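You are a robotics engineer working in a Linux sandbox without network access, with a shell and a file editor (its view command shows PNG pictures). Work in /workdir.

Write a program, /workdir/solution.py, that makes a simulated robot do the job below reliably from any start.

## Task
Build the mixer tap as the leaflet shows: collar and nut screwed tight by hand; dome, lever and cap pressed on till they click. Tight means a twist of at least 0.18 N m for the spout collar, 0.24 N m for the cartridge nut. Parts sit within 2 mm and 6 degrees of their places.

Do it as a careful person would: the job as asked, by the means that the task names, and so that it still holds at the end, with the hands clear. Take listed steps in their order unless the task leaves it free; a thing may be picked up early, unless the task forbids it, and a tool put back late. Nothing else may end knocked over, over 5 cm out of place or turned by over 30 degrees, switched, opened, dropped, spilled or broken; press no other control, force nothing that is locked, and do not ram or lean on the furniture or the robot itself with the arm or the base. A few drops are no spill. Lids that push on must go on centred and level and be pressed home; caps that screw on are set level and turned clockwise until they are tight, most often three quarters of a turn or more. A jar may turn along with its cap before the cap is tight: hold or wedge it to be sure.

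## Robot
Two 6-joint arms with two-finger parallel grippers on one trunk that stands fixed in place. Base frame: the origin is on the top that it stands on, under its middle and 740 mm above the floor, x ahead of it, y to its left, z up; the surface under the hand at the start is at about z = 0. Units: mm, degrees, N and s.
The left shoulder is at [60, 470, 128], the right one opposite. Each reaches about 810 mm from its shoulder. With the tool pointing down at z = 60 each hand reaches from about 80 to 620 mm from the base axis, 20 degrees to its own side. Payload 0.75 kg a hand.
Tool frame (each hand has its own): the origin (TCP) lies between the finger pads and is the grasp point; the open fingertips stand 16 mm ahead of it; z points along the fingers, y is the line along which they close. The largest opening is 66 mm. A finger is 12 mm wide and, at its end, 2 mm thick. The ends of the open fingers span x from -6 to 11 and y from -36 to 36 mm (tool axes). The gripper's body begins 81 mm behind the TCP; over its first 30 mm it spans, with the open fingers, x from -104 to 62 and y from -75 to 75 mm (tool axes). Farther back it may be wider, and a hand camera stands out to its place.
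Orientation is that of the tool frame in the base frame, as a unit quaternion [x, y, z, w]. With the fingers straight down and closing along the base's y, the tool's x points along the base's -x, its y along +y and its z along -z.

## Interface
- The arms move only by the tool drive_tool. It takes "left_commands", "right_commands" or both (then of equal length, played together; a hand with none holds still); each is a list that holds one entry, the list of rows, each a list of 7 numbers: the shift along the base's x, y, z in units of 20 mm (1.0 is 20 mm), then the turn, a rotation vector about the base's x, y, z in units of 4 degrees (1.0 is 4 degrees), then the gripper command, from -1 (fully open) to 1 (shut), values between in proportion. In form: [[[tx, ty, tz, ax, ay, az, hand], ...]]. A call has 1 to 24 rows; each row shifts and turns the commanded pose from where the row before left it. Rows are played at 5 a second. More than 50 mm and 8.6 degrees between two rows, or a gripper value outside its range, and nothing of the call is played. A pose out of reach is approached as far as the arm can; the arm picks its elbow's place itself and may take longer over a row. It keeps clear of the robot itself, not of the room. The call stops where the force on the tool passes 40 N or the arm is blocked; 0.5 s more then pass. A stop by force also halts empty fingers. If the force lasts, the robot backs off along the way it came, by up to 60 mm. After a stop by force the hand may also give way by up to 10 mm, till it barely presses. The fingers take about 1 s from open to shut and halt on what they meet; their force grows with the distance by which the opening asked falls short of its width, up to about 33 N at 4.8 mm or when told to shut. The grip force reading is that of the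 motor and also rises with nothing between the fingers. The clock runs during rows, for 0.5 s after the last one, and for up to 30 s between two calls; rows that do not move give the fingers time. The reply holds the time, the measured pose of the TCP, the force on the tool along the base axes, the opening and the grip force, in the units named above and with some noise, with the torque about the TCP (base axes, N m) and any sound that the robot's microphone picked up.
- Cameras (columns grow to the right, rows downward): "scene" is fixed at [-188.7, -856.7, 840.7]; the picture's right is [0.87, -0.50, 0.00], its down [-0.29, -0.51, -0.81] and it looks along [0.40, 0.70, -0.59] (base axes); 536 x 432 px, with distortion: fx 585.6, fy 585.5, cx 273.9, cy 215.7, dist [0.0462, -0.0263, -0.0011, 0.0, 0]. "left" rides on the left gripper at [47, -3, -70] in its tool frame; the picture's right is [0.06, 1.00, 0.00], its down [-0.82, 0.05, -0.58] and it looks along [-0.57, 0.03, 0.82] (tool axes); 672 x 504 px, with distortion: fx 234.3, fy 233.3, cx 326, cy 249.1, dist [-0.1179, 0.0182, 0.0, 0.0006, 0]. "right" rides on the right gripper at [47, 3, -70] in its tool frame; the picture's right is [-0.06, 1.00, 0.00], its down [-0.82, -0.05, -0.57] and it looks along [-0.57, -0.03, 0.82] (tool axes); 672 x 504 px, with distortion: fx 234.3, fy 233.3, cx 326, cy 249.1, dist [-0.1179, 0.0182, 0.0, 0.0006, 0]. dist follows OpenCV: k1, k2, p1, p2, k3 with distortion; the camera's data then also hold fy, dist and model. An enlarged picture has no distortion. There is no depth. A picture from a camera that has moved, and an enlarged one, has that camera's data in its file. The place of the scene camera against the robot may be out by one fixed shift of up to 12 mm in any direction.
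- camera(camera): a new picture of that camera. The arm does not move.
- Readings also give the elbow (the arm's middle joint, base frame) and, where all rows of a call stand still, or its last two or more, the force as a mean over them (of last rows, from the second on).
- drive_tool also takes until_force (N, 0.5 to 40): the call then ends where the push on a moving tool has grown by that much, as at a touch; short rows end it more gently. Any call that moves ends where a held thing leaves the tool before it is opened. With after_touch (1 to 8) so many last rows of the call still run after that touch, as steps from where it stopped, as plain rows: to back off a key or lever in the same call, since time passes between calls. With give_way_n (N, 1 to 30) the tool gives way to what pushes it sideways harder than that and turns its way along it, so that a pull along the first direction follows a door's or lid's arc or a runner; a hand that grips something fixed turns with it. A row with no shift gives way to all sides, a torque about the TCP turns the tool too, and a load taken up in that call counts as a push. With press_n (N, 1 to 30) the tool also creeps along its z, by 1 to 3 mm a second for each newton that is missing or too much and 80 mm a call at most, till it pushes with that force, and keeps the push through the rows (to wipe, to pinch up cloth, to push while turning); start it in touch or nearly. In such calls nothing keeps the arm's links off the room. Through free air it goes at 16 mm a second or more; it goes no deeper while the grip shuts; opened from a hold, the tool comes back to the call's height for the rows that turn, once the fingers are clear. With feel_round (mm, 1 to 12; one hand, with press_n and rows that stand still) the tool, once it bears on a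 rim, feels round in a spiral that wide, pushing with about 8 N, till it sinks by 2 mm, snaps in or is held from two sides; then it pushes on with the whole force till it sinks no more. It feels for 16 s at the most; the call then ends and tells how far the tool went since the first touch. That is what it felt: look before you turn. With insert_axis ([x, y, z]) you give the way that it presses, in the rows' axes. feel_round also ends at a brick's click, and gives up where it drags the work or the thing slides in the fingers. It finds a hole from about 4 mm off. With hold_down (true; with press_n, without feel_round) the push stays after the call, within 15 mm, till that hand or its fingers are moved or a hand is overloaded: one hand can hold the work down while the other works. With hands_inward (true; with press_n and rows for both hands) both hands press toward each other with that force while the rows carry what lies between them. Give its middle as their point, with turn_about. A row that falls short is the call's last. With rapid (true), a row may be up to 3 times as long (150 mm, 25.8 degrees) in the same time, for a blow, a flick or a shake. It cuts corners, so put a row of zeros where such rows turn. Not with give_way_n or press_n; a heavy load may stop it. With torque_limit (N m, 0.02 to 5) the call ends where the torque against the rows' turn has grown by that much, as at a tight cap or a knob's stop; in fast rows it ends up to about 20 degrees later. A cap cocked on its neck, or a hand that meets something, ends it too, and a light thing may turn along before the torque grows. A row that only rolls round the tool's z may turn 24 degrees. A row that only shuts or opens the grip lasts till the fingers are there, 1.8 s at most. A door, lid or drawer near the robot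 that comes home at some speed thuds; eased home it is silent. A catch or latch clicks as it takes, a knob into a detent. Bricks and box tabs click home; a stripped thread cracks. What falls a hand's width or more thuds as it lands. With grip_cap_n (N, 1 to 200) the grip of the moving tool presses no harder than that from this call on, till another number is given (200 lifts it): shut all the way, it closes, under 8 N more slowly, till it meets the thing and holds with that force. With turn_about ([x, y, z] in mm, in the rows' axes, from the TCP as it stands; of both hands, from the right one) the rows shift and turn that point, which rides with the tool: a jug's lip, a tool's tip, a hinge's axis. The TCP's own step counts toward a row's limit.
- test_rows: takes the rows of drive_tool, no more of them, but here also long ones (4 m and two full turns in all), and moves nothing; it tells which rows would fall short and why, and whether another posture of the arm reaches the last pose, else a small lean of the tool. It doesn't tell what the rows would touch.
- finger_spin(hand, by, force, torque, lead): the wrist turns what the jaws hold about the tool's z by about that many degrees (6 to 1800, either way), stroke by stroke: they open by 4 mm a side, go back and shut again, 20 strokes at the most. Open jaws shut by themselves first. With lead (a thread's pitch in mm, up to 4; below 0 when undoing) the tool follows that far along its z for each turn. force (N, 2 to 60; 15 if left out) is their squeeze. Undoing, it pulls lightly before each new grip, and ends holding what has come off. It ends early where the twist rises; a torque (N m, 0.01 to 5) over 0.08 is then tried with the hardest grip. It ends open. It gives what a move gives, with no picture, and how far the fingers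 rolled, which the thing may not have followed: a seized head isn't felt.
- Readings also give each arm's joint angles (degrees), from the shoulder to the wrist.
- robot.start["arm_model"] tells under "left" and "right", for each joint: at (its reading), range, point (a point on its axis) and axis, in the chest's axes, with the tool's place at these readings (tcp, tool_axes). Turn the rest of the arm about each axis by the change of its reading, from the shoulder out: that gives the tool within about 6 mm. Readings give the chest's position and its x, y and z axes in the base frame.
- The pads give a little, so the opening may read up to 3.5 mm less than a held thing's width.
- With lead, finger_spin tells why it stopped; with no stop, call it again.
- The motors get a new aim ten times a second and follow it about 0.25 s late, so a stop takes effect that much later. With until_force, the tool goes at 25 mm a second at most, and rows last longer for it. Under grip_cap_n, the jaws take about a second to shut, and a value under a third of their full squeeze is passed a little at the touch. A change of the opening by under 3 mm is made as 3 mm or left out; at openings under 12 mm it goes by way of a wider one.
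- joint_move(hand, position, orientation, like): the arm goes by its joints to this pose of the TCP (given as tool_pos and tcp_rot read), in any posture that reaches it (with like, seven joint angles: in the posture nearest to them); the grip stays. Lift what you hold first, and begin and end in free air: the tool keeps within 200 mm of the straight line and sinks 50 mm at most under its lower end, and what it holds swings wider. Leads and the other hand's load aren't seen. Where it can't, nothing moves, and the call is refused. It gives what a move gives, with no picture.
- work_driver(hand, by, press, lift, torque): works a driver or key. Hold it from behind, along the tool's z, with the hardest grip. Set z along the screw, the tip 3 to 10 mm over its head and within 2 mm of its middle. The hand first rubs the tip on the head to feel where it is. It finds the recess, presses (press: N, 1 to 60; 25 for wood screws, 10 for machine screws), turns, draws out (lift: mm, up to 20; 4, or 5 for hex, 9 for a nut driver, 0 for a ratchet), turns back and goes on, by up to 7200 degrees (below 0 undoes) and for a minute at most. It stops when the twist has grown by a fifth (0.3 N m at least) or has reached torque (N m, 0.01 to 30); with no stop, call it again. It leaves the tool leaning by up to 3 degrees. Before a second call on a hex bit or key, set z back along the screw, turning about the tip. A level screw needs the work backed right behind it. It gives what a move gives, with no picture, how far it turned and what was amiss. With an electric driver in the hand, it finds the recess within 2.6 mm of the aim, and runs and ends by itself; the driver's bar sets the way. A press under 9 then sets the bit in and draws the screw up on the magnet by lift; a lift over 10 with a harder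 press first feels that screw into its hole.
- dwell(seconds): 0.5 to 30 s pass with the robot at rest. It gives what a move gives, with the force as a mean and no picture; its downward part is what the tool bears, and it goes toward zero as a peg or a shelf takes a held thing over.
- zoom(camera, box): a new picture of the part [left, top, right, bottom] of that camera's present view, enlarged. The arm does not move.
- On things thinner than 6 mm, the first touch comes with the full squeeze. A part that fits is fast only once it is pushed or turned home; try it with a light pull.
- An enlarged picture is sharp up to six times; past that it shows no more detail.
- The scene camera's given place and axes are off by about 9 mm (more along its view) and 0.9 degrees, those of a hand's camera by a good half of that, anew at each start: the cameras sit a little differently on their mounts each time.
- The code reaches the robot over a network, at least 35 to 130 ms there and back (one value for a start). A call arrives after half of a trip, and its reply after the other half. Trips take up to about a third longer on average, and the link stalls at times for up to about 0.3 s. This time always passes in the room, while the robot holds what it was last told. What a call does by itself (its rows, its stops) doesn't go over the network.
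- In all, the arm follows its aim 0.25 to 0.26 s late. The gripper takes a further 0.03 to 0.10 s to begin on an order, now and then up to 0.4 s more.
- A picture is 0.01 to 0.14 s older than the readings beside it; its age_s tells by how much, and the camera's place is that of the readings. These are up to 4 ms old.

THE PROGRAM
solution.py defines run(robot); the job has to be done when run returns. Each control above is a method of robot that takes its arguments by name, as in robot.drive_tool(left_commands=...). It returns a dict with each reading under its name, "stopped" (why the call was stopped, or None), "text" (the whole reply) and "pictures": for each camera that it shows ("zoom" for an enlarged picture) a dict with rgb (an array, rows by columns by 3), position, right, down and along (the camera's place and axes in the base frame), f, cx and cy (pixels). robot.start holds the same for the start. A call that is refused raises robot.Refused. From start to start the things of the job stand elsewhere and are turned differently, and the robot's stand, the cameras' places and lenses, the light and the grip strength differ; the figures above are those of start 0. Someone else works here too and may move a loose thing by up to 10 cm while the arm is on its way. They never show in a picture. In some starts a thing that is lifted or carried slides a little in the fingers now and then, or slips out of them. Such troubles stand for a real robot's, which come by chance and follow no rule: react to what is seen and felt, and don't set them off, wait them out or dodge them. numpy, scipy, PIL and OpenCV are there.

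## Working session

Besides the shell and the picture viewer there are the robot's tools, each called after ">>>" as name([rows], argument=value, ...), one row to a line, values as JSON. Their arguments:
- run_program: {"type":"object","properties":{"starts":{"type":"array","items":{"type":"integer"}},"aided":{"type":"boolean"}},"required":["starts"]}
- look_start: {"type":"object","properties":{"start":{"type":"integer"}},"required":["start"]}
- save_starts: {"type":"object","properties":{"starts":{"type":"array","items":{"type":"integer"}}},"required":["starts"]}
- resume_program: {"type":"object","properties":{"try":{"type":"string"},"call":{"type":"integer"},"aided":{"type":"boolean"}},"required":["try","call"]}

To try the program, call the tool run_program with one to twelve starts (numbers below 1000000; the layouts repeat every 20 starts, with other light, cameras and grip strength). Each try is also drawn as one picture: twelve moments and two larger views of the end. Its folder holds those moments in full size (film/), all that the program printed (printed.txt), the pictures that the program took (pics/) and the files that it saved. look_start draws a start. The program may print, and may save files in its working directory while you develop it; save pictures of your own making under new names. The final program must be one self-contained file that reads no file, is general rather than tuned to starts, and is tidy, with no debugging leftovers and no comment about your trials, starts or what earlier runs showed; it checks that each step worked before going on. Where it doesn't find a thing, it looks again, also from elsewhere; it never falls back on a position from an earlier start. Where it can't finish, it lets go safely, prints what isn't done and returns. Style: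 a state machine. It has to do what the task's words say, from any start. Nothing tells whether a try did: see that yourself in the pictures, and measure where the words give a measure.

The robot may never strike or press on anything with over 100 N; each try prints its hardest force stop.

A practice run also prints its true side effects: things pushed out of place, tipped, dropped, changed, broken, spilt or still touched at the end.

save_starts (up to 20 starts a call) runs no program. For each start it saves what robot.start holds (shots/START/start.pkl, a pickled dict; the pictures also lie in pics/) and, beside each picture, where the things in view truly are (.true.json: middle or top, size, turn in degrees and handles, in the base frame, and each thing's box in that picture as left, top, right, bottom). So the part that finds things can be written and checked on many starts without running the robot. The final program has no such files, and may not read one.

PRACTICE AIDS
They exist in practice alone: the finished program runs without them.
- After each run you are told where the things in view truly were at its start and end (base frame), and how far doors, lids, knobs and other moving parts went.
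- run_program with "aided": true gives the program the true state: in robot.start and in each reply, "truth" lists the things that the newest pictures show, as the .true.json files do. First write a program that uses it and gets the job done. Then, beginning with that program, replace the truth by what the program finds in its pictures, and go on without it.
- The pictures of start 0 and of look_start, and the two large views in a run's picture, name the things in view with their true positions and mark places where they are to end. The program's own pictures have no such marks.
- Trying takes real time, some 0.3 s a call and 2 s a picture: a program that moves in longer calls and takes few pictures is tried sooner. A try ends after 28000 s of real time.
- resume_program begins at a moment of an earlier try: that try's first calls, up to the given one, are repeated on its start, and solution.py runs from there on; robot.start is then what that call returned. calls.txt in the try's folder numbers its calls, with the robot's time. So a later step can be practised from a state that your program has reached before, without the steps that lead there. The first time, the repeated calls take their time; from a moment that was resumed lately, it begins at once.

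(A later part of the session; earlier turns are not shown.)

>>> run_program(starts=[200,201,202,203,206,209,210,212,214,215,216,219], aided=true)

```text
start 200: the program ran to its end; ended at 154 s after 53 calls; force stops 0; side effects: none; picture: runs/033_start200/film.png
truly, at the start (base frame, mm): slide ring middle [470.0, 255.0, 27.0], turned 180.0 degrees; tap spout middle [416.0, 155.0, 52.0], turned -90.0 degrees; slide ring middle [380.0, 255.0, 27.0], turned 180.0 degrees; tap cartridge middle [479.0, -133.0, 54.0], turned 5.0 degrees; spout collar middle [261.0, 224.0, 19.0], turned 115.0 degrees; cartridge nut middle [420.0, -175.0, 23.0], turned -90.0 degrees; dome cover middle [488.0, -208.0, 22.0], turned -101.0 degrees; tap lever middle [447.0, -275.0, 32.0], turned -90.0 degrees; lever cap middle [330.0, -265.0, 26.0], turned -90.0 degrees; tap body middle [370.0, -15.0, 87.0], turned -90.0 degrees; tap parts board middle [370.0, -15.0, 31.0], turned -90.0 degrees; mixer tap leaflet middle [672.0, -90.0, 133.0], turned -93.0 degrees
truly, at the end (base frame, mm): slide ring middle [470.0, 255.0, 27.0], turned 180.0 degrees; tap spout middle [416.0, 155.0, 52.0], turned -90.0 degrees; slide ring middle [380.0, 255.0, 27.0], turned 180.0 degrees; tap cartridge middle [479.0, -133.0, 54.0], turned 5.0 degrees; spout collar middle [261.0, 224.0, 19.0], turned 115.0 degrees; cartridge nut middle [420.0, -175.0, 23.0], turned -90.0 degrees; dome cover middle [488.0, -208.0, 22.0], turned -101.0 degrees; tap lever middle [447.0, -275.0, 32.0], turned -90.0 degrees; lever cap middle [330.0, -265.0, 26.0], turned -90.0 degrees; tap body middle [370.0, -15.0, 87.0], turned -90.0 degrees; tap parts board middle [370.0, -15.0, 31.0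], turned -90.0 degrees; orange t-shirt middle [672.0, -434.0, 44.0], its own corners (two of the hem, then the upper outer ends) [[680.0, -527.0, 3.0], [654.0, -423.0, 2.0], [801.0, -514.0, 12.0], [613.0, -502.0, 1.0]], the middle of its top edge [704.0, -323.0, 5.0], 12% lying open
^
             job={k: v for k, v in job.__dict__.items() if k not in ('rig', 'arm', 'part', 'ruled_out')}, arm=rig.arms.index(job.arm), part=rig.parts.index(job.part)))
             ^^^^^^^^^^^^^^^^^^^^^^^^^^^^^^^^^^^^^^^^^^^^^^^^^^^^^^^^^^^^^^^^^^^^^^^^^^^^^^^^^^^^^^^^^^^^^^^^^^^^^^^^^^^^^^^^^^^^^^^^^^^^^^^^^^^^^^^^^^^^^^^^^^^^^^^^^^
AttributeError: Can't get local object 'main.<locals>.choose'

start 201: the program ran to its end; ended at 150 s after 53 calls; force stops 0; side effects: none; picture: runs/033_start201/film.png
truly, at the start (base frame, mm): slide ring middle [470.0, 255.0, 27.0], turned 180.0 degrees; tap spout middle [416.0, 155.0, 52.0], turned -90.0 degrees; slide ring middle [380.0, 255.0, 27.0], turned 180.0 degrees; tap cartridge middle [495.0, -1.0, 54.0], turned -107.0 degrees; spout collar middle [275.0, 241.0, 19.0], turned 136.0 degrees; cartridge nut middle [513.0, -136.0, 23.0], turned -76.0 degrees; dome cover middle [520.0, -211.0, 22.0], turned 83.0 degrees; tap lever middle [447.0, -275.0, 32.0], turned -90.0 degrees; lever cap middle [330.0, -265.0, 26.0], turned -90.0 degrees; tap body middle [370.0, -15.0, 87.0], turned -90.0 degrees; tap parts board middle [370.0, -15.0, 31.0], turned -90.0 degrees; mixer tap leaflet middle [684.0, 42.0, 133.0], turned -86.0 degrees
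truly, at the end (base frame, mm): slide ring middle [470.0, 255.0, 27.0], turned 180.0 degrees; tap spout middle [416.0, 155.0, 52.0], turned -90.0 degrees; slide ring middle [380.0, 255.0, 27.0], turned 180.0 degrees; tap cartridge middle [495.0, -1.0, 54.0], turned -107.0 degrees; spout collar middle [275.0, 241.0, 19.0], turned 136.0 degrees; cartridge nut middle [513.0, -136.0, 23.0], turned -76.0 degrees; dome cover middle [520.0, -211.0, 22.0], turned 83.0 degrees; tap lever middle [447.0, -275.0, 32.0], turned -90.0 degrees; lever cap middle [330.0, -265.0, 26.0], turned -90.0 degrees; tap body middle [370.0, -15.0, 87.0], turned -90.0 degrees; tap parts board middle [370.0, -15.0, 31.0], turned -90.0 degrees; orange t-shirt middle [672.0, -434.0, 44.0], its own corners (two of the hem, then the upper outer ends) [[680.0, -527.0, 3.0], [654.0, -423.0, 2.0], [801.0, -514.0, 12.0], [613.0, -502.0, 1.0]], the middle of its top edge [704.0, -323.0, 5.0], 12% lying open
^
             job={k: v for k, v in job.__dict__.items() if k not in ('rig', 'arm', 'part', 'ruled_out')}, arm=rig.arms.index(job.arm), part=rig.parts.index(job.part)))
             ^^^^^^^^^^^^^^^^^^^^^^^^^^^^^^^^^^^^^^^^^^^^^^^^^^^^^^^^^^^^^^^^^^^^^^^^^^^^^^^^^^^^^^^^^^^^^^^^^^^^^^^^^^^^^^^^^^^^^^^^^^^^^^^^^^^^^^^^^^^^^^^^^^^^^^^^^^
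AttributeError: Can't get local object 'main.<locals>.choose'

start 202: the program ran to its end; ended at 146 s after 53 calls; force stops 0; side effects: none; picture: runs/033_start202/film.png
truly, at the start (base frame, mm): slide ring middle [470.0, 255.0, 27.0], turned 180.0 degrees; tap spout middle [416.0, 155.0, 52.0], turned -90.0 degrees; slide ring middle [380.0, 255.0, 27.0], turned 180.0 degrees; tap cartridge middle [521.0, 68.0, 54.0], turned 40.0 degrees; spout collar middle [205.0, 202.0, 17.0], turned -40.0 degrees; cartridge nut middle [420.0, -211.0, 23.0], turned 131.0 degrees; dome cover middle [528.0, -195.0, 22.0], turned -160.0 degrees; tap lever middle [447.0, -275.0, 32.0], turned -90.0 degrees; lever cap middle [330.0, -265.0, 26.0], turned -90.0 degrees; tap body middle [370.0, -15.0, 87.0], turned -90.0 degrees; tap parts board middle [370.0, -15.0, 31.0], turned -90.0 degrees; mixer tap leaflet middle [690.0, -10.0, 133.0], turned -88.0 degrees
truly, at the end (base frame, mm): slide ring middle [470.0, 255.0, 27.0], turned 180.0 degrees; tap spout middle [416.0, 155.0, 52.0], turned -90.0 degrees; slide ring middle [380.0, 255.0, 27.0], turned 180.0 degrees; tap cartridge middle [521.0, 68.0, 54.0], turned 40.0 degrees; spout collar middle [205.0, 202.0, 17.0], turned -40.0 degrees; cartridge nut middle [420.0, -211.0, 23.0], turned 131.0 degrees; dome cover middle [528.0, -195.0, 22.0], turned -160.0 degrees; tap lever middle [447.0, -275.0, 32.0], turned -90.0 degrees; lever cap middle [330.0, -265.0, 26.0], turned -90.0 degrees; tap body middle [370.0, -15.0, 87.0], turned -90.0 degrees; tap parts board middle [370.0, -15.0, 31.0], turned -90.0 degrees; orange t-shirt middle [672.0, -434.0, 44.0], its own corners (two of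 the hem, then the upper outer ends) [[680.0, -527.0, 3.0], [654.0, -423.0, 2.0], [801.0, -514.0, 12.0], [613.0, -502.0, 1.0]], the middle of its top edge [704.0, -323.0, 5.0], 12% lying open
^
             job={k: v for k, v in job.__dict__.items() if k not in ('rig', 'arm', 'part', 'ruled_out')}, arm=rig.arms.index(job.arm), part=rig.parts.index(job.part)))
             ^^^^^^^^^^^^^^^^^^^^^^^^^^^^^^^^^^^^^^^^^^^^^^^^^^^^^^^^^^^^^^^^^^^^^^^^^^^^^^^^^^^^^^^^^^^^^^^^^^^^^^^^^^^^^^^^^^^^^^^^^^^^^^^^^^^^^^^^^^^^^^^^^^^^^^^^^^
AttributeError: Can't get local object 'main.<locals>.choose'

start 203: the program ran to its end; ended at 154 s after 53 calls; force stops 0; side effects: none; picture: runs/033_start203/film.png
truly, at the start (base frame, mm): slide ring middle [470.0, 205.0, 27.0], turned 180.0 degrees; tap spout middle [416.0, 105.0, 52.0], turned -90.0 degrees; slide ring middle [380.0, 205.0, 27.0], turned 180.0 degrees; tap cartridge middle [516.0, -16.0, 54.0], turned 54.0 degrees; spout collar middle [260.0, 177.0, 19.0], turned -70.0 degrees; cartridge nut middle [420.0, -225.0, 23.0], turned -90.0 degrees; dome cover middle [535.0, -211.0, 21.0], turned 164.0 degrees; tap lever middle [447.0, -325.0, 32.0], turned -90.0 degrees; lever cap middle [330.0, -315.0, 26.0], turned -90.0 degrees; tap body middle [370.0, -65.0, 87.0], turned -90.0 degrees; tap parts board middle [370.0, -65.0, 31.0], turned -90.0 degrees; mixer tap leaflet middle [680.0, -92.0, 133.0], turned -91.0 degrees
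truly, at the end (base frame, mm): slide ring middle [470.0, 205.0, 27.0], turned 180.0 degrees; tap spout middle [416.0, 105.0, 52.0], turned -90.0 degrees; slide ring middle [380.0, 205.0, 27.0], turned 180.0 degrees; tap cartridge middle [516.0, -16.0, 54.0], turned 54.0 degrees; spout collar middle [260.0, 177.0, 19.0], turned -70.0 degrees; cartridge nut middle [420.0, -225.0, 23.0], turned -90.0 degrees; dome cover middle [535.0, -211.0, 21.0], turned 164.0 degrees; tap lever middle [447.0, -325.0, 32.0], turned -90.0 degrees; lever cap middle [330.0, -315.0, 26.0], turned -90.0 degrees; tap body middle [370.0, -65.0, 87.0], turned -90.0 degrees; tap parts board middle [370.0, -65.0, 31.0], turned -90.0 degrees; orange t-shirt middle [672.0, -484.0, 44.0], its own corners (two of the hem, then the upper outer ends) [[680.0, -577.0, 3.0], [654.0, -473.0, 2.0], [801.0, -564.0, 12.0], [613.0, -552.0, 1.0]], the middle of its top edge [704.0, -373.0, 5.0], 12% lying open
^
             job={k: v for k, v in job.__dict__.items() if k not in ('rig', 'arm', 'part', 'ruled_out')}, arm=rig.arms.index(job.arm), part=rig.parts.index(job.part)))
             ^^^^^^^^^^^^^^^^^^^^^^^^^^^^^^^^^^^^^^^^^^^^^^^^^^^^^^^^^^^^^^^^^^^^^^^^^^^^^^^^^^^^^^^^^^^^^^^^^^^^^^^^^^^^^^^^^^^^^^^^^^^^^^^^^^^^^^^^^^^^^^^^^^^^^^^^^^
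AttributeError: Can't get local object 'main.<locals>.choose'

start 206: the program ran to its end; ended at 151 s after 53 calls; force stops 0; side effects: none; picture: runs/033_start206/film.png
truly, at the start (base frame, mm): slide ring middle [470.0, 255.0, 27.0], turned 180.0 degrees; tap spout middle [416.0, 155.0, 52.0], turned -90.0 degrees; slide ring middle [380.0, 255.0, 27.0], turned 180.0 degrees; tap cartridge middle [340.0, -175.0, 56.0], turned -90.0 degrees; spout collar middle [199.0, 218.0, 15.0], turned 134.0 degrees; cartridge nut middle [523.0, -108.0, 23.0], turned -40.0 degrees; dome cover middle [432.0, -190.0, 22.0], turned 135.0 degrees; tap lever middle [447.0, -275.0, 32.0], turned -90.0 degrees; lever cap middle [330.0, -265.0, 26.0], turned -90.0 degrees; tap body middle [370.0, -15.0, 87.0], turned -90.0 degrees; tap parts board middle [370.0, -15.0, 31.0], turned -90.0 degrees; mixer tap leaflet middle [670.0, 0.0, 133.0], turned -89.0 degrees
truly, at the end (base frame, mm): slide ring middle [470.0, 255.0, 27.0], turned 180.0 degrees; tap spout middle [416.0, 155.0, 52.0], turned -90.0 degrees; slide ring middle [380.0, 255.0, 27.0], turned 180.0 degrees; tap cartridge middle [340.0, -175.0, 56.0], turned -90.0 degrees; spout collar middle [199.0, 218.0, 15.0], turned 134.0 degrees; cartridge nut middle [523.0, -108.0, 23.0], turned -40.0 degrees; dome cover middle [432.0, -190.0, 22.0], turned 135.0 degrees; tap lever middle [447.0, -275.0, 32.0], turned -90.0 degrees; lever cap middle [330.0, -265.0, 26.0], turned -90.0 degrees; tap body middle [370.0, -15.0, 87.0], turned -90.0 degrees; tap parts board middle [370.0, -15.0, 31.0], turned -90.0 degrees; orange t-shirt middle [672.0, -434.0, 44.0], its own corners (two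 of the hem, then the upper outer ends) [[680.0, -527.0, 3.0], [654.0, -423.0, 2.0], [801.0, -514.0, 12.0], [613.0, -502.0, 1.0]], the middle of its top edge [704.0, -323.0, 5.0], 12% lying open
^
             job={k: v for k, v in job.__dict__.items() if k not in ('rig', 'arm', 'part', 'ruled_out')}, arm=rig.arms.index(job.arm), part=rig.parts.index(job.part)))
             ^^^^^^^^^^^^^^^^^^^^^^^^^^^^^^^^^^^^^^^^^^^^^^^^^^^^^^^^^^^^^^^^^^^^^^^^^^^^^^^^^^^^^^^^^^^^^^^^^^^^^^^^^^^^^^^^^^^^^^^^^^^^^^^^^^^^^^^^^^^^^^^^^^^^^^^^^^
AttributeError: Can't get local object 'main.<locals>.choose'

start 209: the program ran to its end; ended at 149 s after 53 calls; force stops 0; side effects: none; picture: runs/033_start209/film.png
truly, at the start (base frame, mm): slide ring middle [470.0, 255.0, 27.0], turned 180.0 degrees; tap spout middle [416.0, 155.0, 52.0], turned -90.0 degrees; slide ring middle [380.0, 255.0, 27.0], turned 180.0 degrees; tap cartridge middle [416.0, -213.0, 54.0], turned 84.0 degrees; spout collar middle [199.0, 205.0, 15.0], turned -14.0 degrees; cartridge nut middle [519.0, -67.0, 23.0], turned -35.0 degrees; dome cover middle [485.0, -207.0, 22.0], turned 47.0 degrees; tap lever middle [447.0, -275.0, 32.0], turned -90.0 degrees; lever cap middle [330.0, -265.0, 26.0], turned -90.0 degrees; tap body middle [370.0, -15.0, 87.0], turned -90.0 degrees; tap parts board middle [370.0, -15.0, 31.0], turned -90.0 degrees; mixer tap leaflet middle [682.0, -1.0, 133.0], turned -93.0 degrees
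truly, at the end (base frame, mm): slide ring middle [470.0, 255.0, 27.0], turned 180.0 degrees; tap spout middle [416.0, 155.0, 52.0], turned -90.0 degrees; slide ring middle [380.0, 255.0, 27.0], turned 180.0 degrees; tap cartridge middle [416.0, -213.0, 54.0], turned 84.0 degrees; spout collar middle [199.0, 205.0, 15.0], turned -14.0 degrees; cartridge nut middle [519.0, -67.0, 23.0], turned -35.0 degrees; dome cover middle [485.0, -207.0, 22.0], turned 47.0 degrees; tap lever middle [447.0, -275.0, 32.0], turned -90.0 degrees; lever cap middle [330.0, -265.0, 26.0], turned -90.0 degrees; tap body middle [370.0, -15.0, 87.0], turned -90.0 degrees; tap parts board middle [370.0, -15.0, 31.0], turned -90.0 degrees; orange t-shirt middle [672.0, -434.0, 44.0], its own corners (two of the hem, then the upper outer ends) [[680.0, -527.0, 3.0], [654.0, -423.0, 2.0], [801.0, -514.0, 12.0], [613.0, -502.0, 1.0]], the middle of its top edge [704.0, -323.0, 5.0], 12% lying open
^
             job={k: v for k, v in job.__dict__.items() if k not in ('rig', 'arm', 'part', 'ruled_out')}, arm=rig.arms.index(job.arm), part=rig.parts.index(job.part)))
             ^^^^^^^^^^^^^^^^^^^^^^^^^^^^^^^^^^^^^^^^^^^^^^^^^^^^^^^^^^^^^^^^^^^^^^^^^^^^^^^^^^^^^^^^^^^^^^^^^^^^^^^^^^^^^^^^^^^^^^^^^^^^^^^^^^^^^^^^^^^^^^^^^^^^^^^^^^
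AttributeError: Can't get local object 'main.<locals>.choose'

start 210: the program ran to its end; ended at 155 s after 53 calls; force stops 0; side effects: none; picture: runs/033_start210/film.png
truly, at the start (base frame, mm): slide ring middle [470.0, 255.0, 27.0], turned 180.0 degrees; tap spout middle [416.0, 155.0, 52.0], turned -90.0 degrees; slide ring middle [380.0, 255.0, 27.0], turned 180.0 degrees; tap cartridge middle [340.0, -175.0, 56.0], turned -90.0 degrees; spout collar middle [222.0, 200.0, 19.0], turned -28.0 degrees; cartridge nut middle [527.0, -126.0, 23.0], turned -16.0 degrees; dome cover middle [509.0, -17.0, 22.0], turned -90.0 degrees; tap lever middle [447.0, -275.0, 32.0], turned -90.0 degrees; lever cap middle [330.0, -265.0, 26.0], turned -90.0 degrees; tap body middle [370.0, -15.0, 87.0], turned -90.0 degrees; tap parts board middle [370.0, -15.0, 31.0], turned -90.0 degrees; mixer tap leaflet middle [678.0, 34.0, 133.0], turned -93.0 degrees
truly, at the end (base frame, mm): slide ring middle [470.0, 255.0, 27.0], turned 180.0 degrees; tap spout middle [416.0, 155.0, 52.0], turned -90.0 degrees; slide ring middle [380.0, 255.0, 27.0], turned 180.0 degrees; tap cartridge middle [340.0, -175.0, 56.0], turned -90.0 degrees; spout collar middle [222.0, 200.0, 19.0], turned -28.0 degrees; cartridge nut middle [527.0, -126.0, 23.0], turned -16.0 degrees; dome cover middle [509.0, -17.0, 22.0], turned -90.0 degrees; tap lever middle [447.0, -275.0, 32.0], turned -90.0 degrees; lever cap middle [330.0, -265.0, 26.0], turned -90.0 degrees; tap body middle [370.0, -15.0, 87.0], turned -90.0 degrees; tap parts board middle [370.0, -15.0, 31.0], turned -90.0 degrees; orange t-shirt middle [672.0, -434.0, 44.0], its own corners (two of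 the hem, then the upper outer ends) [[680.0, -527.0, 3.0], [654.0, -423.0, 2.0], [801.0, -514.0, 12.0], [613.0, -502.0, 1.0]], the middle of its top edge [704.0, -323.0, 5.0], 12% lying open
^
             job={k: v for k, v in job.__dict__.items() if k not in ('rig', 'arm', 'part', 'ruled_out')}, arm=rig.arms.index(job.arm), part=rig.parts.index(job.part)))
             ^^^^^^^^^^^^^^^^^^^^^^^^^^^^^^^^^^^^^^^^^^^^^^^^^^^^^^^^^^^^^^^^^^^^^^^^^^^^^^^^^^^^^^^^^^^^^^^^^^^^^^^^^^^^^^^^^^^^^^^^^^^^^^^^^^^^^^^^^^^^^^^^^^^^^^^^^^
AttributeError: Can't get local object 'main.<locals>.choose'

start 212: the program ran to its end; ended at 153 s after 53 calls; force stops 0; side effects: none; picture: runs/033_start212/film.png
truly, at the start (base frame, mm): slide ring middle [470.0, 255.0, 27.0], turned 180.0 degrees; tap spout middle [416.0, 155.0, 52.0], turned -90.0 degrees; slide ring middle [380.0, 255.0, 27.0], turned 180.0 degrees; tap cartridge middle [362.0, -212.0, 54.0], turned -148.0 degrees; spout collar middle [203.0, 148.0, 17.0], turned 13.0 degrees; cartridge nut middle [496.0, -92.0, 23.0], turned -19.0 degrees; dome cover middle [543.0, -208.0, 18.0], turned 159.0 degrees; tap lever middle [447.0, -275.0, 32.0], turned -90.0 degrees; lever cap middle [330.0, -265.0, 26.0], turned -90.0 degrees; tap body middle [370.0, -15.0, 87.0], turned -90.0 degrees; tap parts board middle [370.0, -15.0, 31.0], turned -90.0 degrees; mixer tap leaflet middle [690.0, -15.0, 133.0], turned -90.0 degrees
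truly, at the end (base frame, mm): slide ring middle [470.0, 255.0, 27.0], turned 180.0 degrees; tap spout middle [416.0, 155.0, 52.0], turned -90.0 degrees; slide ring middle [380.0, 255.0, 27.0], turned 180.0 degrees; tap cartridge middle [362.0, -212.0, 54.0], turned -148.0 degrees; spout collar middle [203.0, 148.0, 17.0], turned 13.0 degrees; cartridge nut middle [496.0, -92.0, 23.0], turned -19.0 degrees; dome cover middle [543.0, -208.0, 18.0], turned 159.0 degrees; tap lever middle [447.0, -275.0, 32.0], turned -90.0 degrees; lever cap middle [330.0, -265.0, 26.0], turned -90.0 degrees; tap body middle [370.0, -15.0, 87.0], turned -90.0 degrees; tap parts board middle [370.0, -15.0, 31.0], turned -90.0 degrees; orange t-shirt middle [672.0, -434.0, 44.0], its own corners (two of the hem, then the upper outer ends) [[680.0, -527.0, 3.0], [654.0, -423.0, 2.0], [801.0, -514.0, 12.0], [613.0, -502.0, 1.0]], the middle of its top edge [704.0, -323.0, 5.0], 12% lying open
^
             job={k: v for k, v in job.__dict__.items() if k not in ('rig', 'arm', 'part', 'ruled_out')}, arm=rig.arms.index(job.arm), part=rig.parts.index(job.part)))
             ^^^^^^^^^^^^^^^^^^^^^^^^^^^^^^^^^^^^^^^^^^^^^^^^^^^^^^^^^^^^^^^^^^^^^^^^^^^^^^^^^^^^^^^^^^^^^^^^^^^^^^^^^^^^^^^^^^^^^^^^^^^^^^^^^^^^^^^^^^^^^^^^^^^^^^^^^^
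AttributeError: Can't get local object 'main.<locals>.choose'

start 214: the program ran to its end; ended at 152 s after 53 calls; force stops 0; side effects: none; picture: runs/033_start214/film.png
truly, at the start (base frame, mm): slide ring middle [470.0, 255.0, 27.0], turned 180.0 degrees; tap spout middle [416.0, 155.0, 52.0], turned -90.0 degrees; slide ring middle [380.0, 255.0, 27.0], turned 180.0 degrees; tap cartridge middle [499.0, 88.0, 54.0], turned -98.0 degrees; spout collar middle [174.0, 159.0, 7.0], turned -50.0 degrees; cartridge nut middle [385.0, -174.0, 23.0], turned -97.0 degrees; dome cover middle [460.0, -156.0, 22.0], turned -123.0 degrees; tap lever middle [447.0, -275.0, 31.0], turned -90.0 degrees; lever cap middle [330.0, -265.0, 26.0], turned -90.0 degrees; tap body middle [370.0, -15.0, 87.0], turned -90.0 degrees; tap parts board middle [370.0, -15.0, 31.0], turned -90.0 degrees; mixer tap leaflet middle [680.0, 62.0, 133.0], turned -87.0 degrees
truly, at the end (base frame, mm): slide ring middle [470.0, 255.0, 27.0], turned 180.0 degrees; tap spout middle [416.0, 155.0, 52.0], turned -90.0 degrees; slide ring middle [380.0, 255.0, 27.0], turned 180.0 degrees; tap cartridge middle [499.0, 88.0, 54.0], turned -98.0 degrees; spout collar middle [174.0, 159.0, 7.0], turned -50.0 degrees; cartridge nut middle [385.0, -174.0, 23.0], turned -97.0 degrees; dome cover middle [460.0, -156.0, 22.0], turned -123.0 degrees; tap lever middle [447.0, -275.0, 31.0], turned -90.0 degrees; lever cap middle [330.0, -265.0, 26.0], turned -90.0 degrees; tap body middle [370.0, -15.0, 87.0], turned -90.0 degrees; tap parts board middle [370.0, -15.0, 31.0], turned -90.0 degrees; orange t-shirt middle [672.0, -434.0, 44.0], its own corners (two of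 the hem, then the upper outer ends) [[680.0, -527.0, 3.0], [654.0, -423.0, 2.0], [801.0, -514.0, 12.0], [613.0, -502.0, 1.0]], the middle of its top edge [704.0, -323.0, 5.0], 12% lying open
^
             job={k: v for k, v in job.__dict__.items() if k not in ('rig', 'arm', 'part', 'ruled_out')}, arm=rig.arms.index(job.arm), part=rig.parts.index(job.part)))
             ^^^^^^^^^^^^^^^^^^^^^^^^^^^^^^^^^^^^^^^^^^^^^^^^^^^^^^^^^^^^^^^^^^^^^^^^^^^^^^^^^^^^^^^^^^^^^^^^^^^^^^^^^^^^^^^^^^^^^^^^^^^^^^^^^^^^^^^^^^^^^^^^^^^^^^^^^^
AttributeError: Can't get local object 'main.<locals>.choose'

start 215: the program ran to its end; ended at 154 s after 53 calls; force stops 0; side effects: none; picture: runs/033_start215/film.png
truly, at the start (base frame, mm): slide ring middle [470.0, 255.0, 27.0], turned 180.0 degrees; tap spout middle [416.0, 155.0, 52.0], turned -90.0 degrees; slide ring middle [380.0, 255.0, 27.0], turned 180.0 degrees; tap cartridge middle [509.0, -184.0, 54.0], turned -164.0 degrees; spout collar middle [225.0, 136.0, 19.0], turned -166.0 degrees; cartridge nut middle [406.0, -202.0, 23.0], turned -19.0 degrees; dome cover middle [509.0, -40.0, 22.0], turned -121.0 degrees; tap lever middle [447.0, -275.0, 32.0], turned -90.0 degrees; lever cap middle [330.0, -265.0, 26.0], turned -90.0 degrees; tap body middle [370.0, -15.0, 87.0], turned -90.0 degrees; tap parts board middle [370.0, -15.0, 31.0], turned -90.0 degrees; mixer tap leaflet middle [671.0, 13.0, 133.0], turned -90.0 degrees
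truly, at the end (base frame, mm): slide ring middle [470.0, 255.0, 27.0], turned 180.0 degrees; tap spout middle [416.0, 155.0, 52.0], turned -90.0 degrees; slide ring middle [380.0, 255.0, 27.0], turned 180.0 degrees; tap cartridge middle [509.0, -184.0, 54.0], turned -164.0 degrees; spout collar middle [225.0, 136.0, 19.0], turned -166.0 degrees; cartridge nut middle [406.0, -202.0, 23.0], turned -19.0 degrees; dome cover middle [509.0, -40.0, 22.0], turned -121.0 degrees; tap lever middle [447.0, -275.0, 32.0], turned -90.0 degrees; lever cap middle [330.0, -265.0, 26.0], turned -90.0 degrees; tap body middle [370.0, -15.0, 87.0], turned -90.0 degrees; tap parts board middle [370.0, -15.0, 31.0], turned -90.0 degrees; orange t-shirt middle [672.0, -434.0, 44.0], its own corners (two of the hem, then the upper outer ends) [[680.0, -527.0, 3.0], [654.0, -423.0, 2.0], [801.0, -514.0, 12.0], [613.0, -502.0, 1.0]], the middle of its top edge [704.0, -323.0, 5.0], 12% lying open
^
             job={k: v for k, v in job.__dict__.items() if k not in ('rig', 'arm', 'part', 'ruled_out')}, arm=rig.arms.index(job.arm), part=rig.parts.index(job.part)))
             ^^^^^^^^^^^^^^^^^^^^^^^^^^^^^^^^^^^^^^^^^^^^^^^^^^^^^^^^^^^^^^^^^^^^^^^^^^^^^^^^^^^^^^^^^^^^^^^^^^^^^^^^^^^^^^^^^^^^^^^^^^^^^^^^^^^^^^^^^^^^^^^^^^^^^^^^^^
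AttributeError: Can't get local object 'main.<locals>.choose'

start 216: the program ran to its end; ended at 153 s after 53 calls; force stops 0; side effects: none; picture: runs/033_start216/film.png
truly, at the start (base frame, mm): slide ring middle [470.0, 255.0, 27.0], turned 180.0 degrees; tap spout middle [416.0, 155.0, 52.0], turned -90.0 degrees; slide ring middle [380.0, 255.0, 27.0], turned 180.0 degrees; tap cartridge middle [523.0, -182.0, 53.0], turned -78.0 degrees; spout collar middle [270.0, 193.0, 19.0], turned 12.0 degrees; cartridge nut middle [514.0, -107.0, 23.0], turned 21.0 degrees; dome cover middle [449.0, -200.0, 22.0], turned 159.0 degrees; tap lever middle [447.0, -275.0, 32.0], turned -90.0 degrees; lever cap middle [330.0, -265.0, 26.0], turned -90.0 degrees; tap body middle [370.0, -15.0, 87.0], turned -90.0 degrees; tap parts board middle [370.0, -15.0, 31.0], turned -90.0 degrees; mixer tap leaflet middle [672.0, 17.0, 133.0], turned -88.0 degrees
truly, at the end (base frame, mm): slide ring middle [470.0, 255.0, 27.0], turned 180.0 degrees; tap spout middle [416.0, 155.0, 52.0], turned -90.0 degrees; slide ring middle [380.0, 255.0, 27.0], turned 180.0 degrees; tap cartridge middle [523.0, -182.0, 53.0], turned -78.0 degrees; spout collar middle [270.0, 193.0, 19.0], turned 12.0 degrees; cartridge nut middle [514.0, -107.0, 23.0], turned 21.0 degrees; dome cover middle [449.0, -200.0, 22.0], turned 159.0 degrees; tap lever middle [447.0, -275.0, 32.0], turned -90.0 degrees; lever cap middle [330.0, -265.0, 26.0], turned -90.0 degrees; tap body middle [370.0, -15.0, 87.0], turned -90.0 degrees; tap parts board middle [370.0, -15.0, 31.0], turned -90.0 degrees; orange t-shirt middle [672.0, -434.0, 44.0], its own corners (two of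 the hem, then the upper outer ends) [[680.0, -527.0, 3.0], [654.0, -423.0, 2.0], [801.0, -514.0, 12.0], [613.0, -502.0, 1.0]], the middle of its top edge [704.0, -323.0, 5.0], 12% lying open
^
             job={k: v for k, v in job.__dict__.items() if k not in ('rig', 'arm', 'part', 'ruled_out')}, arm=rig.arms.index(job.arm), part=rig.parts.index(job.part)))
             ^^^^^^^^^^^^^^^^^^^^^^^^^^^^^^^^^^^^^^^^^^^^^^^^^^^^^^^^^^^^^^^^^^^^^^^^^^^^^^^^^^^^^^^^^^^^^^^^^^^^^^^^^^^^^^^^^^^^^^^^^^^^^^^^^^^^^^^^^^^^^^^^^^^^^^^^^^
AttributeError: Can't get local object 'main.<locals>.choose'

start 219: the program ran to its end; ended at 154 s after 53 calls; force stops 0; side effects: none; picture: runs/033_start219/film.png
truly, at the start (base frame, mm): slide ring middle [470.0, 205.0, 27.0], turned 180.0 degrees; tap spout middle [416.0, 105.0, 52.0], turned -90.0 degrees; slide ring middle [380.0, 205.0, 27.0], turned 180.0 degrees; tap cartridge middle [424.0, -237.0, 54.0], turned -167.0 degrees; spout collar middle [268.0, 197.0, 19.0], turned 13.0 degrees; cartridge nut middle [507.0, -104.0, 23.0], turned -46.0 degrees; dome cover middle [498.0, -251.0, 22.0], turned -124.0 degrees; tap lever middle [447.0, -325.0, 32.0], turned -90.0 degrees; lever cap middle [330.0, -315.0, 26.0], turned -90.0 degrees; tap body middle [370.0, -65.0, 87.0], turned -90.0 degrees; tap parts board middle [370.0, -65.0, 31.0], turned -90.0 degrees; mixer tap leaflet middle [689.0, -67.0, 133.0], turned -91.0 degrees
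truly, at the end (base frame, mm): slide ring middle [470.0, 205.0, 27.0], turned 180.0 degrees; tap spout middle [416.0, 105.0, 52.0], turned -90.0 degrees; slide ring middle [380.0, 205.0, 27.0], turned 180.0 degrees; tap cartridge middle [424.0, -237.0, 54.0], turned -167.0 degrees; spout collar middle [268.0, 197.0, 19.0], turned 13.0 degrees; cartridge nut middle [507.0, -104.0, 23.0], turned -46.0 degrees; dome cover middle [498.0, -251.0, 22.0], turned -124.0 degrees; tap lever middle [447.0, -325.0, 32.0], turned -90.0 degrees; lever cap middle [330.0, -315.0, 26.0], turned -90.0 degrees; tap body middle [370.0, -65.0, 87.0], turned -90.0 degrees; tap parts board middle [370.0, -65.0, 31.0], turned -90.0 degrees; orange t-shirt middle [672.0, -483.0, 44.0], its own corners (two of the hem, then the upper outer ends) [[680.0, -577.0, 3.0], [654.0, -473.0, 2.0], [801.0, -564.0, 12.0], [613.0, -552.0, 1.0]], the middle of its top edge [704.0, -373.0, 5.0], 12% lying open
^
             job={k: v for k, v in job.__dict__.items() if k not in ('rig', 'arm', 'part', 'ruled_out')}, arm=rig.arms.index(job.arm), part=rig.parts.index(job.part)))
             ^^^^^^^^^^^^^^^^^^^^^^^^^^^^^^^^^^^^^^^^^^^^^^^^^^^^^^^^^^^^^^^^^^^^^^^^^^^^^^^^^^^^^^^^^^^^^^^^^^^^^^^^^^^^^^^^^^^^^^^^^^^^^^^^^^^^^^^^^^^^^^^^^^^^^^^^^^
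AttributeError: Can't get local object 'main.<locals>.choose'
```

```bash
cd /workdir && ls && cat build.sh && cat src/z_dev.py && cat exp/drops.py && wc -l src/*
```

```text
__pycache__
build.sh
cal.py
cal2.py
cal3.py
cal4.py
cal_005_start1.pkl
cal_006_start0.pkl
cal_006_start3.pkl
cal_008_start1.pkl
cal_008_start5.pkl
data.py
drag.py
dry.py
dv.py
dyn.py
dyn2.py
dyn3.py
dyn4.py
dyn5.py
dyn6.py
exp
geo.py
kin.py
lagdump.py
lagsets.pkl
lib0.py
lib1.py
map0.pkl
meas.py
mont.py
mounts.pkl
off.py
ofl.py
pics
runs
shots
slab1.pkl
solution.py
src
src_030
src_031
src_032
src_old1
src_old2
start0
t1.py
t10.py
t11.py
t12.py
t13.py
t14.py
t15.py
t16.py
t17.py
t18.py
t19.py
t2.py
t20.py
t21.py
t22.py
t23.py
t24.py
t25.py
t26.py
t27.py
t28.py
t29.py
t3.py
t30.py
t31.py
t32.py
t33.py
t34.py
t34b.py
t35.py
t36.py
t37.py
t38.py
t39.py
t4.py
t40.py
t41.py
t42.py
t43.py
t44.py
t5.py
t6.py
t7.py
t8.py
t9.py
v
#!/bin/sh
# build.sh [experiment.py]: with an argument builds a development version
cd /workdir
if [ -n "$1" ]; then cat src/[a-y]_*.py src/z_dev.py "$@" > solution.py; else cat src/[a-y]_*.py > solution.py; fi
python -m py_compile solution.py


# ================================================================ development only
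import pickle, time, traceback, os, collections
np.set_printoptions(precision=2, suppress=True, linewidth=170)
LOG = open('log.txt', 'w')
def say(*a):
    print(*a, file=LOG, flush=True)
class Rec:
    def __init__(s, robot):
        s._r = robot; s.start = robot.start; s.Refused = robot.Refused; s.log = [('start', {}, s._lite(robot.start))]; s.n0 = 0
    def _lite(s, r):
        r = dict(r); r['pictures'] = {k: {a: b for a, b in p.items() if a != 'rgb'} for k, p in r.get('pictures', {}).items()}; return r
    def __getattr__(s, n):
        def f(**kw):
            r = getattr(s._r, n)(**kw); s.log.append((n, kw, s._lite(r)))
            t = [l for l in r['text'].split('\n') if l and not l.startswith(('left', 'right', 'chest', 'time_s', 'taken', 'truth'))]
            if t and n not in ('camera', 'zoom'): say('   #', s.n0 + len(s.log) - 1, n, ' | '.join(t)[:300])
            return r
        return f
VIEWS = {}
_old_view = Arm._view
def _new_view(self, picture):
    v = _old_view(self, picture); VIEWS[len(self.rig.robot.log) - 1] = dict(T=v.T, q=v.q, hand=self.hand, tool=v.T @ inverse(self.mount), opening=float(self.reads('opening')), held=self.held, white=self.white); return v
Arm._view = _new_view
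NAMES = {'lower slide ring': 'slide ring', 'upper slide ring': 'slide ring', 'spout': 'tap spout', 'collar': 'spout collar', 'cartridge': 'tap cartridge', 'nut': 'cartridge nut', 'dome': 'dome cover', 'lever': 'tap lever', 'cap': 'lever cap'}
def truth(rig, name):
    for n, kw, r in rig.robot.log[::-1]:
        t = [t for t in r.get('truth') or [] if t['name'] == name]
        if t: return t
def say_part(job, T):
    rig, p = job.rig, job.part; ts, b = truth(rig, NAMES[p.name]), truth(rig, 'tap body'); x = ''
    if ts and b:
        R = rot((b[0]['yaw'] + 90) * Z); c = carry(T, p.shape.middle - {'cartridge': 2.35}.get(p.name, 0) * Z); f = lambda t: R.T @ (np.array(t['centre']) - [*b[0]['centre'][:2], 0]) - c
        t = min(ts, key=lambda t: size(f(t))); x = f"truth d {f(t).round(1)} tilt {t['tilt']} yaw {wrap(t['yaw'] - b[0]['yaw'] - 90 * (p.name == 'cartridge'))}"
    say('   part', T[:3, 3], 'tilt', round(tilt(T), 1), 'yaw', round(heading(T[:3, 0]), 1), x, 'open', job.arm.reads('opening'))
def lag(arm):
    return arm.chain.joints(arm.aim, arm.q) - arm.q
T0 = time.time(); RESUME = None; STOP = lambda job, state: False
def say_state(job, state):
    rig = job.rig; n = rig.robot.n0 + len(rig.robot.log) - 1
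    say('STATE', state.__name__, job.part.name, job.arm.hand, 'call', n, 't', rig.reading['time_s'], 'real', round(time.time() - T0))
    if state.__name__ not in ('choose', 'fasten', 'survey'): checkpoint(job, state, n)
    if STOP(job, state): raise KeyboardInterrupt
def checkpoint(job, state, n):
    rig = job.rig
    if not os.path.exists('ck_start.pkl'): pickle.dump((rig.start, rig.slab.image, rig.slab.known), open('ck_start.pkl', 'wb'))
    CK[n, state.__name__] = pickle.dumps(dict(solids={k: [(s.T, s.half, s.is_round) for s in v] for k, v in rig.solids.items()}, snaps=rig.snaps,
             arms=[{k: v for k, v in a.__dict__.items() if k not in ('rig', 'chain')} for a in rig.arms],
             parts=[{k: v for k, v in p.__dict__.items() if k in ('T', 'mounted', 'done', 'fastened', 'wound', 'fallen')} for p in rig.parts], reading=rig.robot._lite(rig.reading),
             job={k: v for k, v in job.__dict__.items() if k not in ('rig', 'arm', 'part', 'ruled_out')}, arm=rig.arms.index(job.arm), part=rig.parts.index(job.part)))
    pickle.dump(CK, open('ck.pkl', 'wb'))
CK = {}
def restore(robot, run, n, name=None):
    cks = pickle.load(open(f'/workdir/runs/{run}/ck.pkl', 'rb')); key = [k for k in cks if k[0] == n and name in (None, k[1])][0]; d = pickle.loads(cks[key])
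    now = robot.start; robot.start, *slab = pickle.load(open(f'/workdir/runs/{run}/ck_start.pkl', 'rb')); job = Job(robot); rig = job.rig; robot.n0 = n
    rig.reading = now if 'left_tool_pos' in now else d['reading']; rig.snaps = d['snaps']
    rig.slab.image, rig.slab.known = slab; rig.solids = {k: [Solid(*s) for s in v] for k, v in d['solids'].items()}
    for a, s in zip(rig.arms, d['arms']): a.__dict__.update(s)
    for p, s in zip(rig.parts, d['parts']): p.__dict__.update(s)
    job.__dict__.update(d['job']); job.arm, job.part = rig.arms[d['arm']], rig.parts[d['part']]
    return job, getattr(job, key[1])
def main(job, state): job.run(state)
def run(robot):
    robot = Rec(robot)
    if RESUME: job, state = restore(robot, *RESUME)
    else: job = Job(robot); state = job.survey
    try: main(job, state)
    except KeyboardInterrupt: pass
    except Exception: print(traceback.format_exc()[-400:]); say(traceback.format_exc())
    finally:
        pickle.dump(robot.log, open('log.pkl', 'wb')); pickle.dump(dict(views=VIEWS), open('state.pkl', 'wb')); say('real', round(time.time() - T0), 'cpu', round(time.process_time()))
MOST_STEPS = 20
DROP = [None]
_play = Arm.play
def play(self, steps):
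    k = DROP[0]
    if k is None or len(steps) < 6: return _play(self, steps)
    k = min(k, len(steps) - 2); DROP[0] = None
    rows = [[*(s / ROW_UNITS).tolist(), 1 if i < k else -1] for i, s in enumerate(steps[:k + 2])]
    for s in steps[:k + 2]: self.aim = moved(self.aim, s)
    self.rig.call('drive_tool', **{self.hand + '_commands': [rows]}); self.set_jaws(0, 4); self.sure_of_aim = False
    raise Stopped(f'dropped in row {k}')
Arm.play = play
def main(job, state):
    rig = job.rig; rng = np.random.default_rng(int(abs(rig.start['left_tool_pos'][0] * 977 + rig.start['right_tool_pos'][1] * 131)))
    names = ['spout', 'lever', 'cap'] if rng.random() < 0.6 else ['cap', str(rng.choice(['nut', 'dome', 'cartridge'])), str(rng.choice(['lever', 'spout']))]
    job.survey(); job.scan()
    bring = Job.bring
    for name in names:
        part = next(p for p in rig.parts if p.name == name); first = [True]; result = ['FAILED']
        job.part, job.steps, job.setbacks, job.searches, job.entries = part, 0, 0, 1, 0
        def choose():
            if part.T is None: raise Setback('it was not found')
            return job.examine
        def bring_():
            if first[0]:
                first[0] = False; DROP[0] = int(rng.integers(7, 15))
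                if setting_turn(job.arm, part, job.arm.held)[0] == np.inf: first[0] = True; DROP[0] = None
            return bring(job)
        bring_.__name__ = 'bring'
        def insert():
            result[0] = 'ok'; t = truth(rig, NAMES[name])
            if t and t[0]['tilt'] > 20: result[0] = 'WRONG WAY UP'
            return give_up
        def give_up():
            try:
                if job.arm.held is not None and holds(job.arm, part):
                    if name == names[-1]: return None
                    job.lay_down()
            except Setback as e:
                say('giveup failed', e); job.arm.let_go(OPEN)
            part.fallen = False
            return None
        job.choose, job.bring, job.insert, job.give_up = choose, bring_, insert, give_up
        import io, contextlib
        with contextlib.redirect_stdout(io.StringIO()): job.run(job.choose)
        print(name, result[0], job.steps); say('RESULT', name, result[0], job.steps)
   209 src/a_base.py
   174 src/b_slab.py
    63 src/c_chain.py
   105 src/d_room.py
   374 src/e_arm.py
   100 src/f_survey.py
   185 src/g_shape.py
    77 src/h_parts.py
   230 src/i_search.py
   236 src/j_handle.py
   200 src/l_screw.py
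   339 src/m_job.py
    72 src/z_dev.py
  2364 total
```

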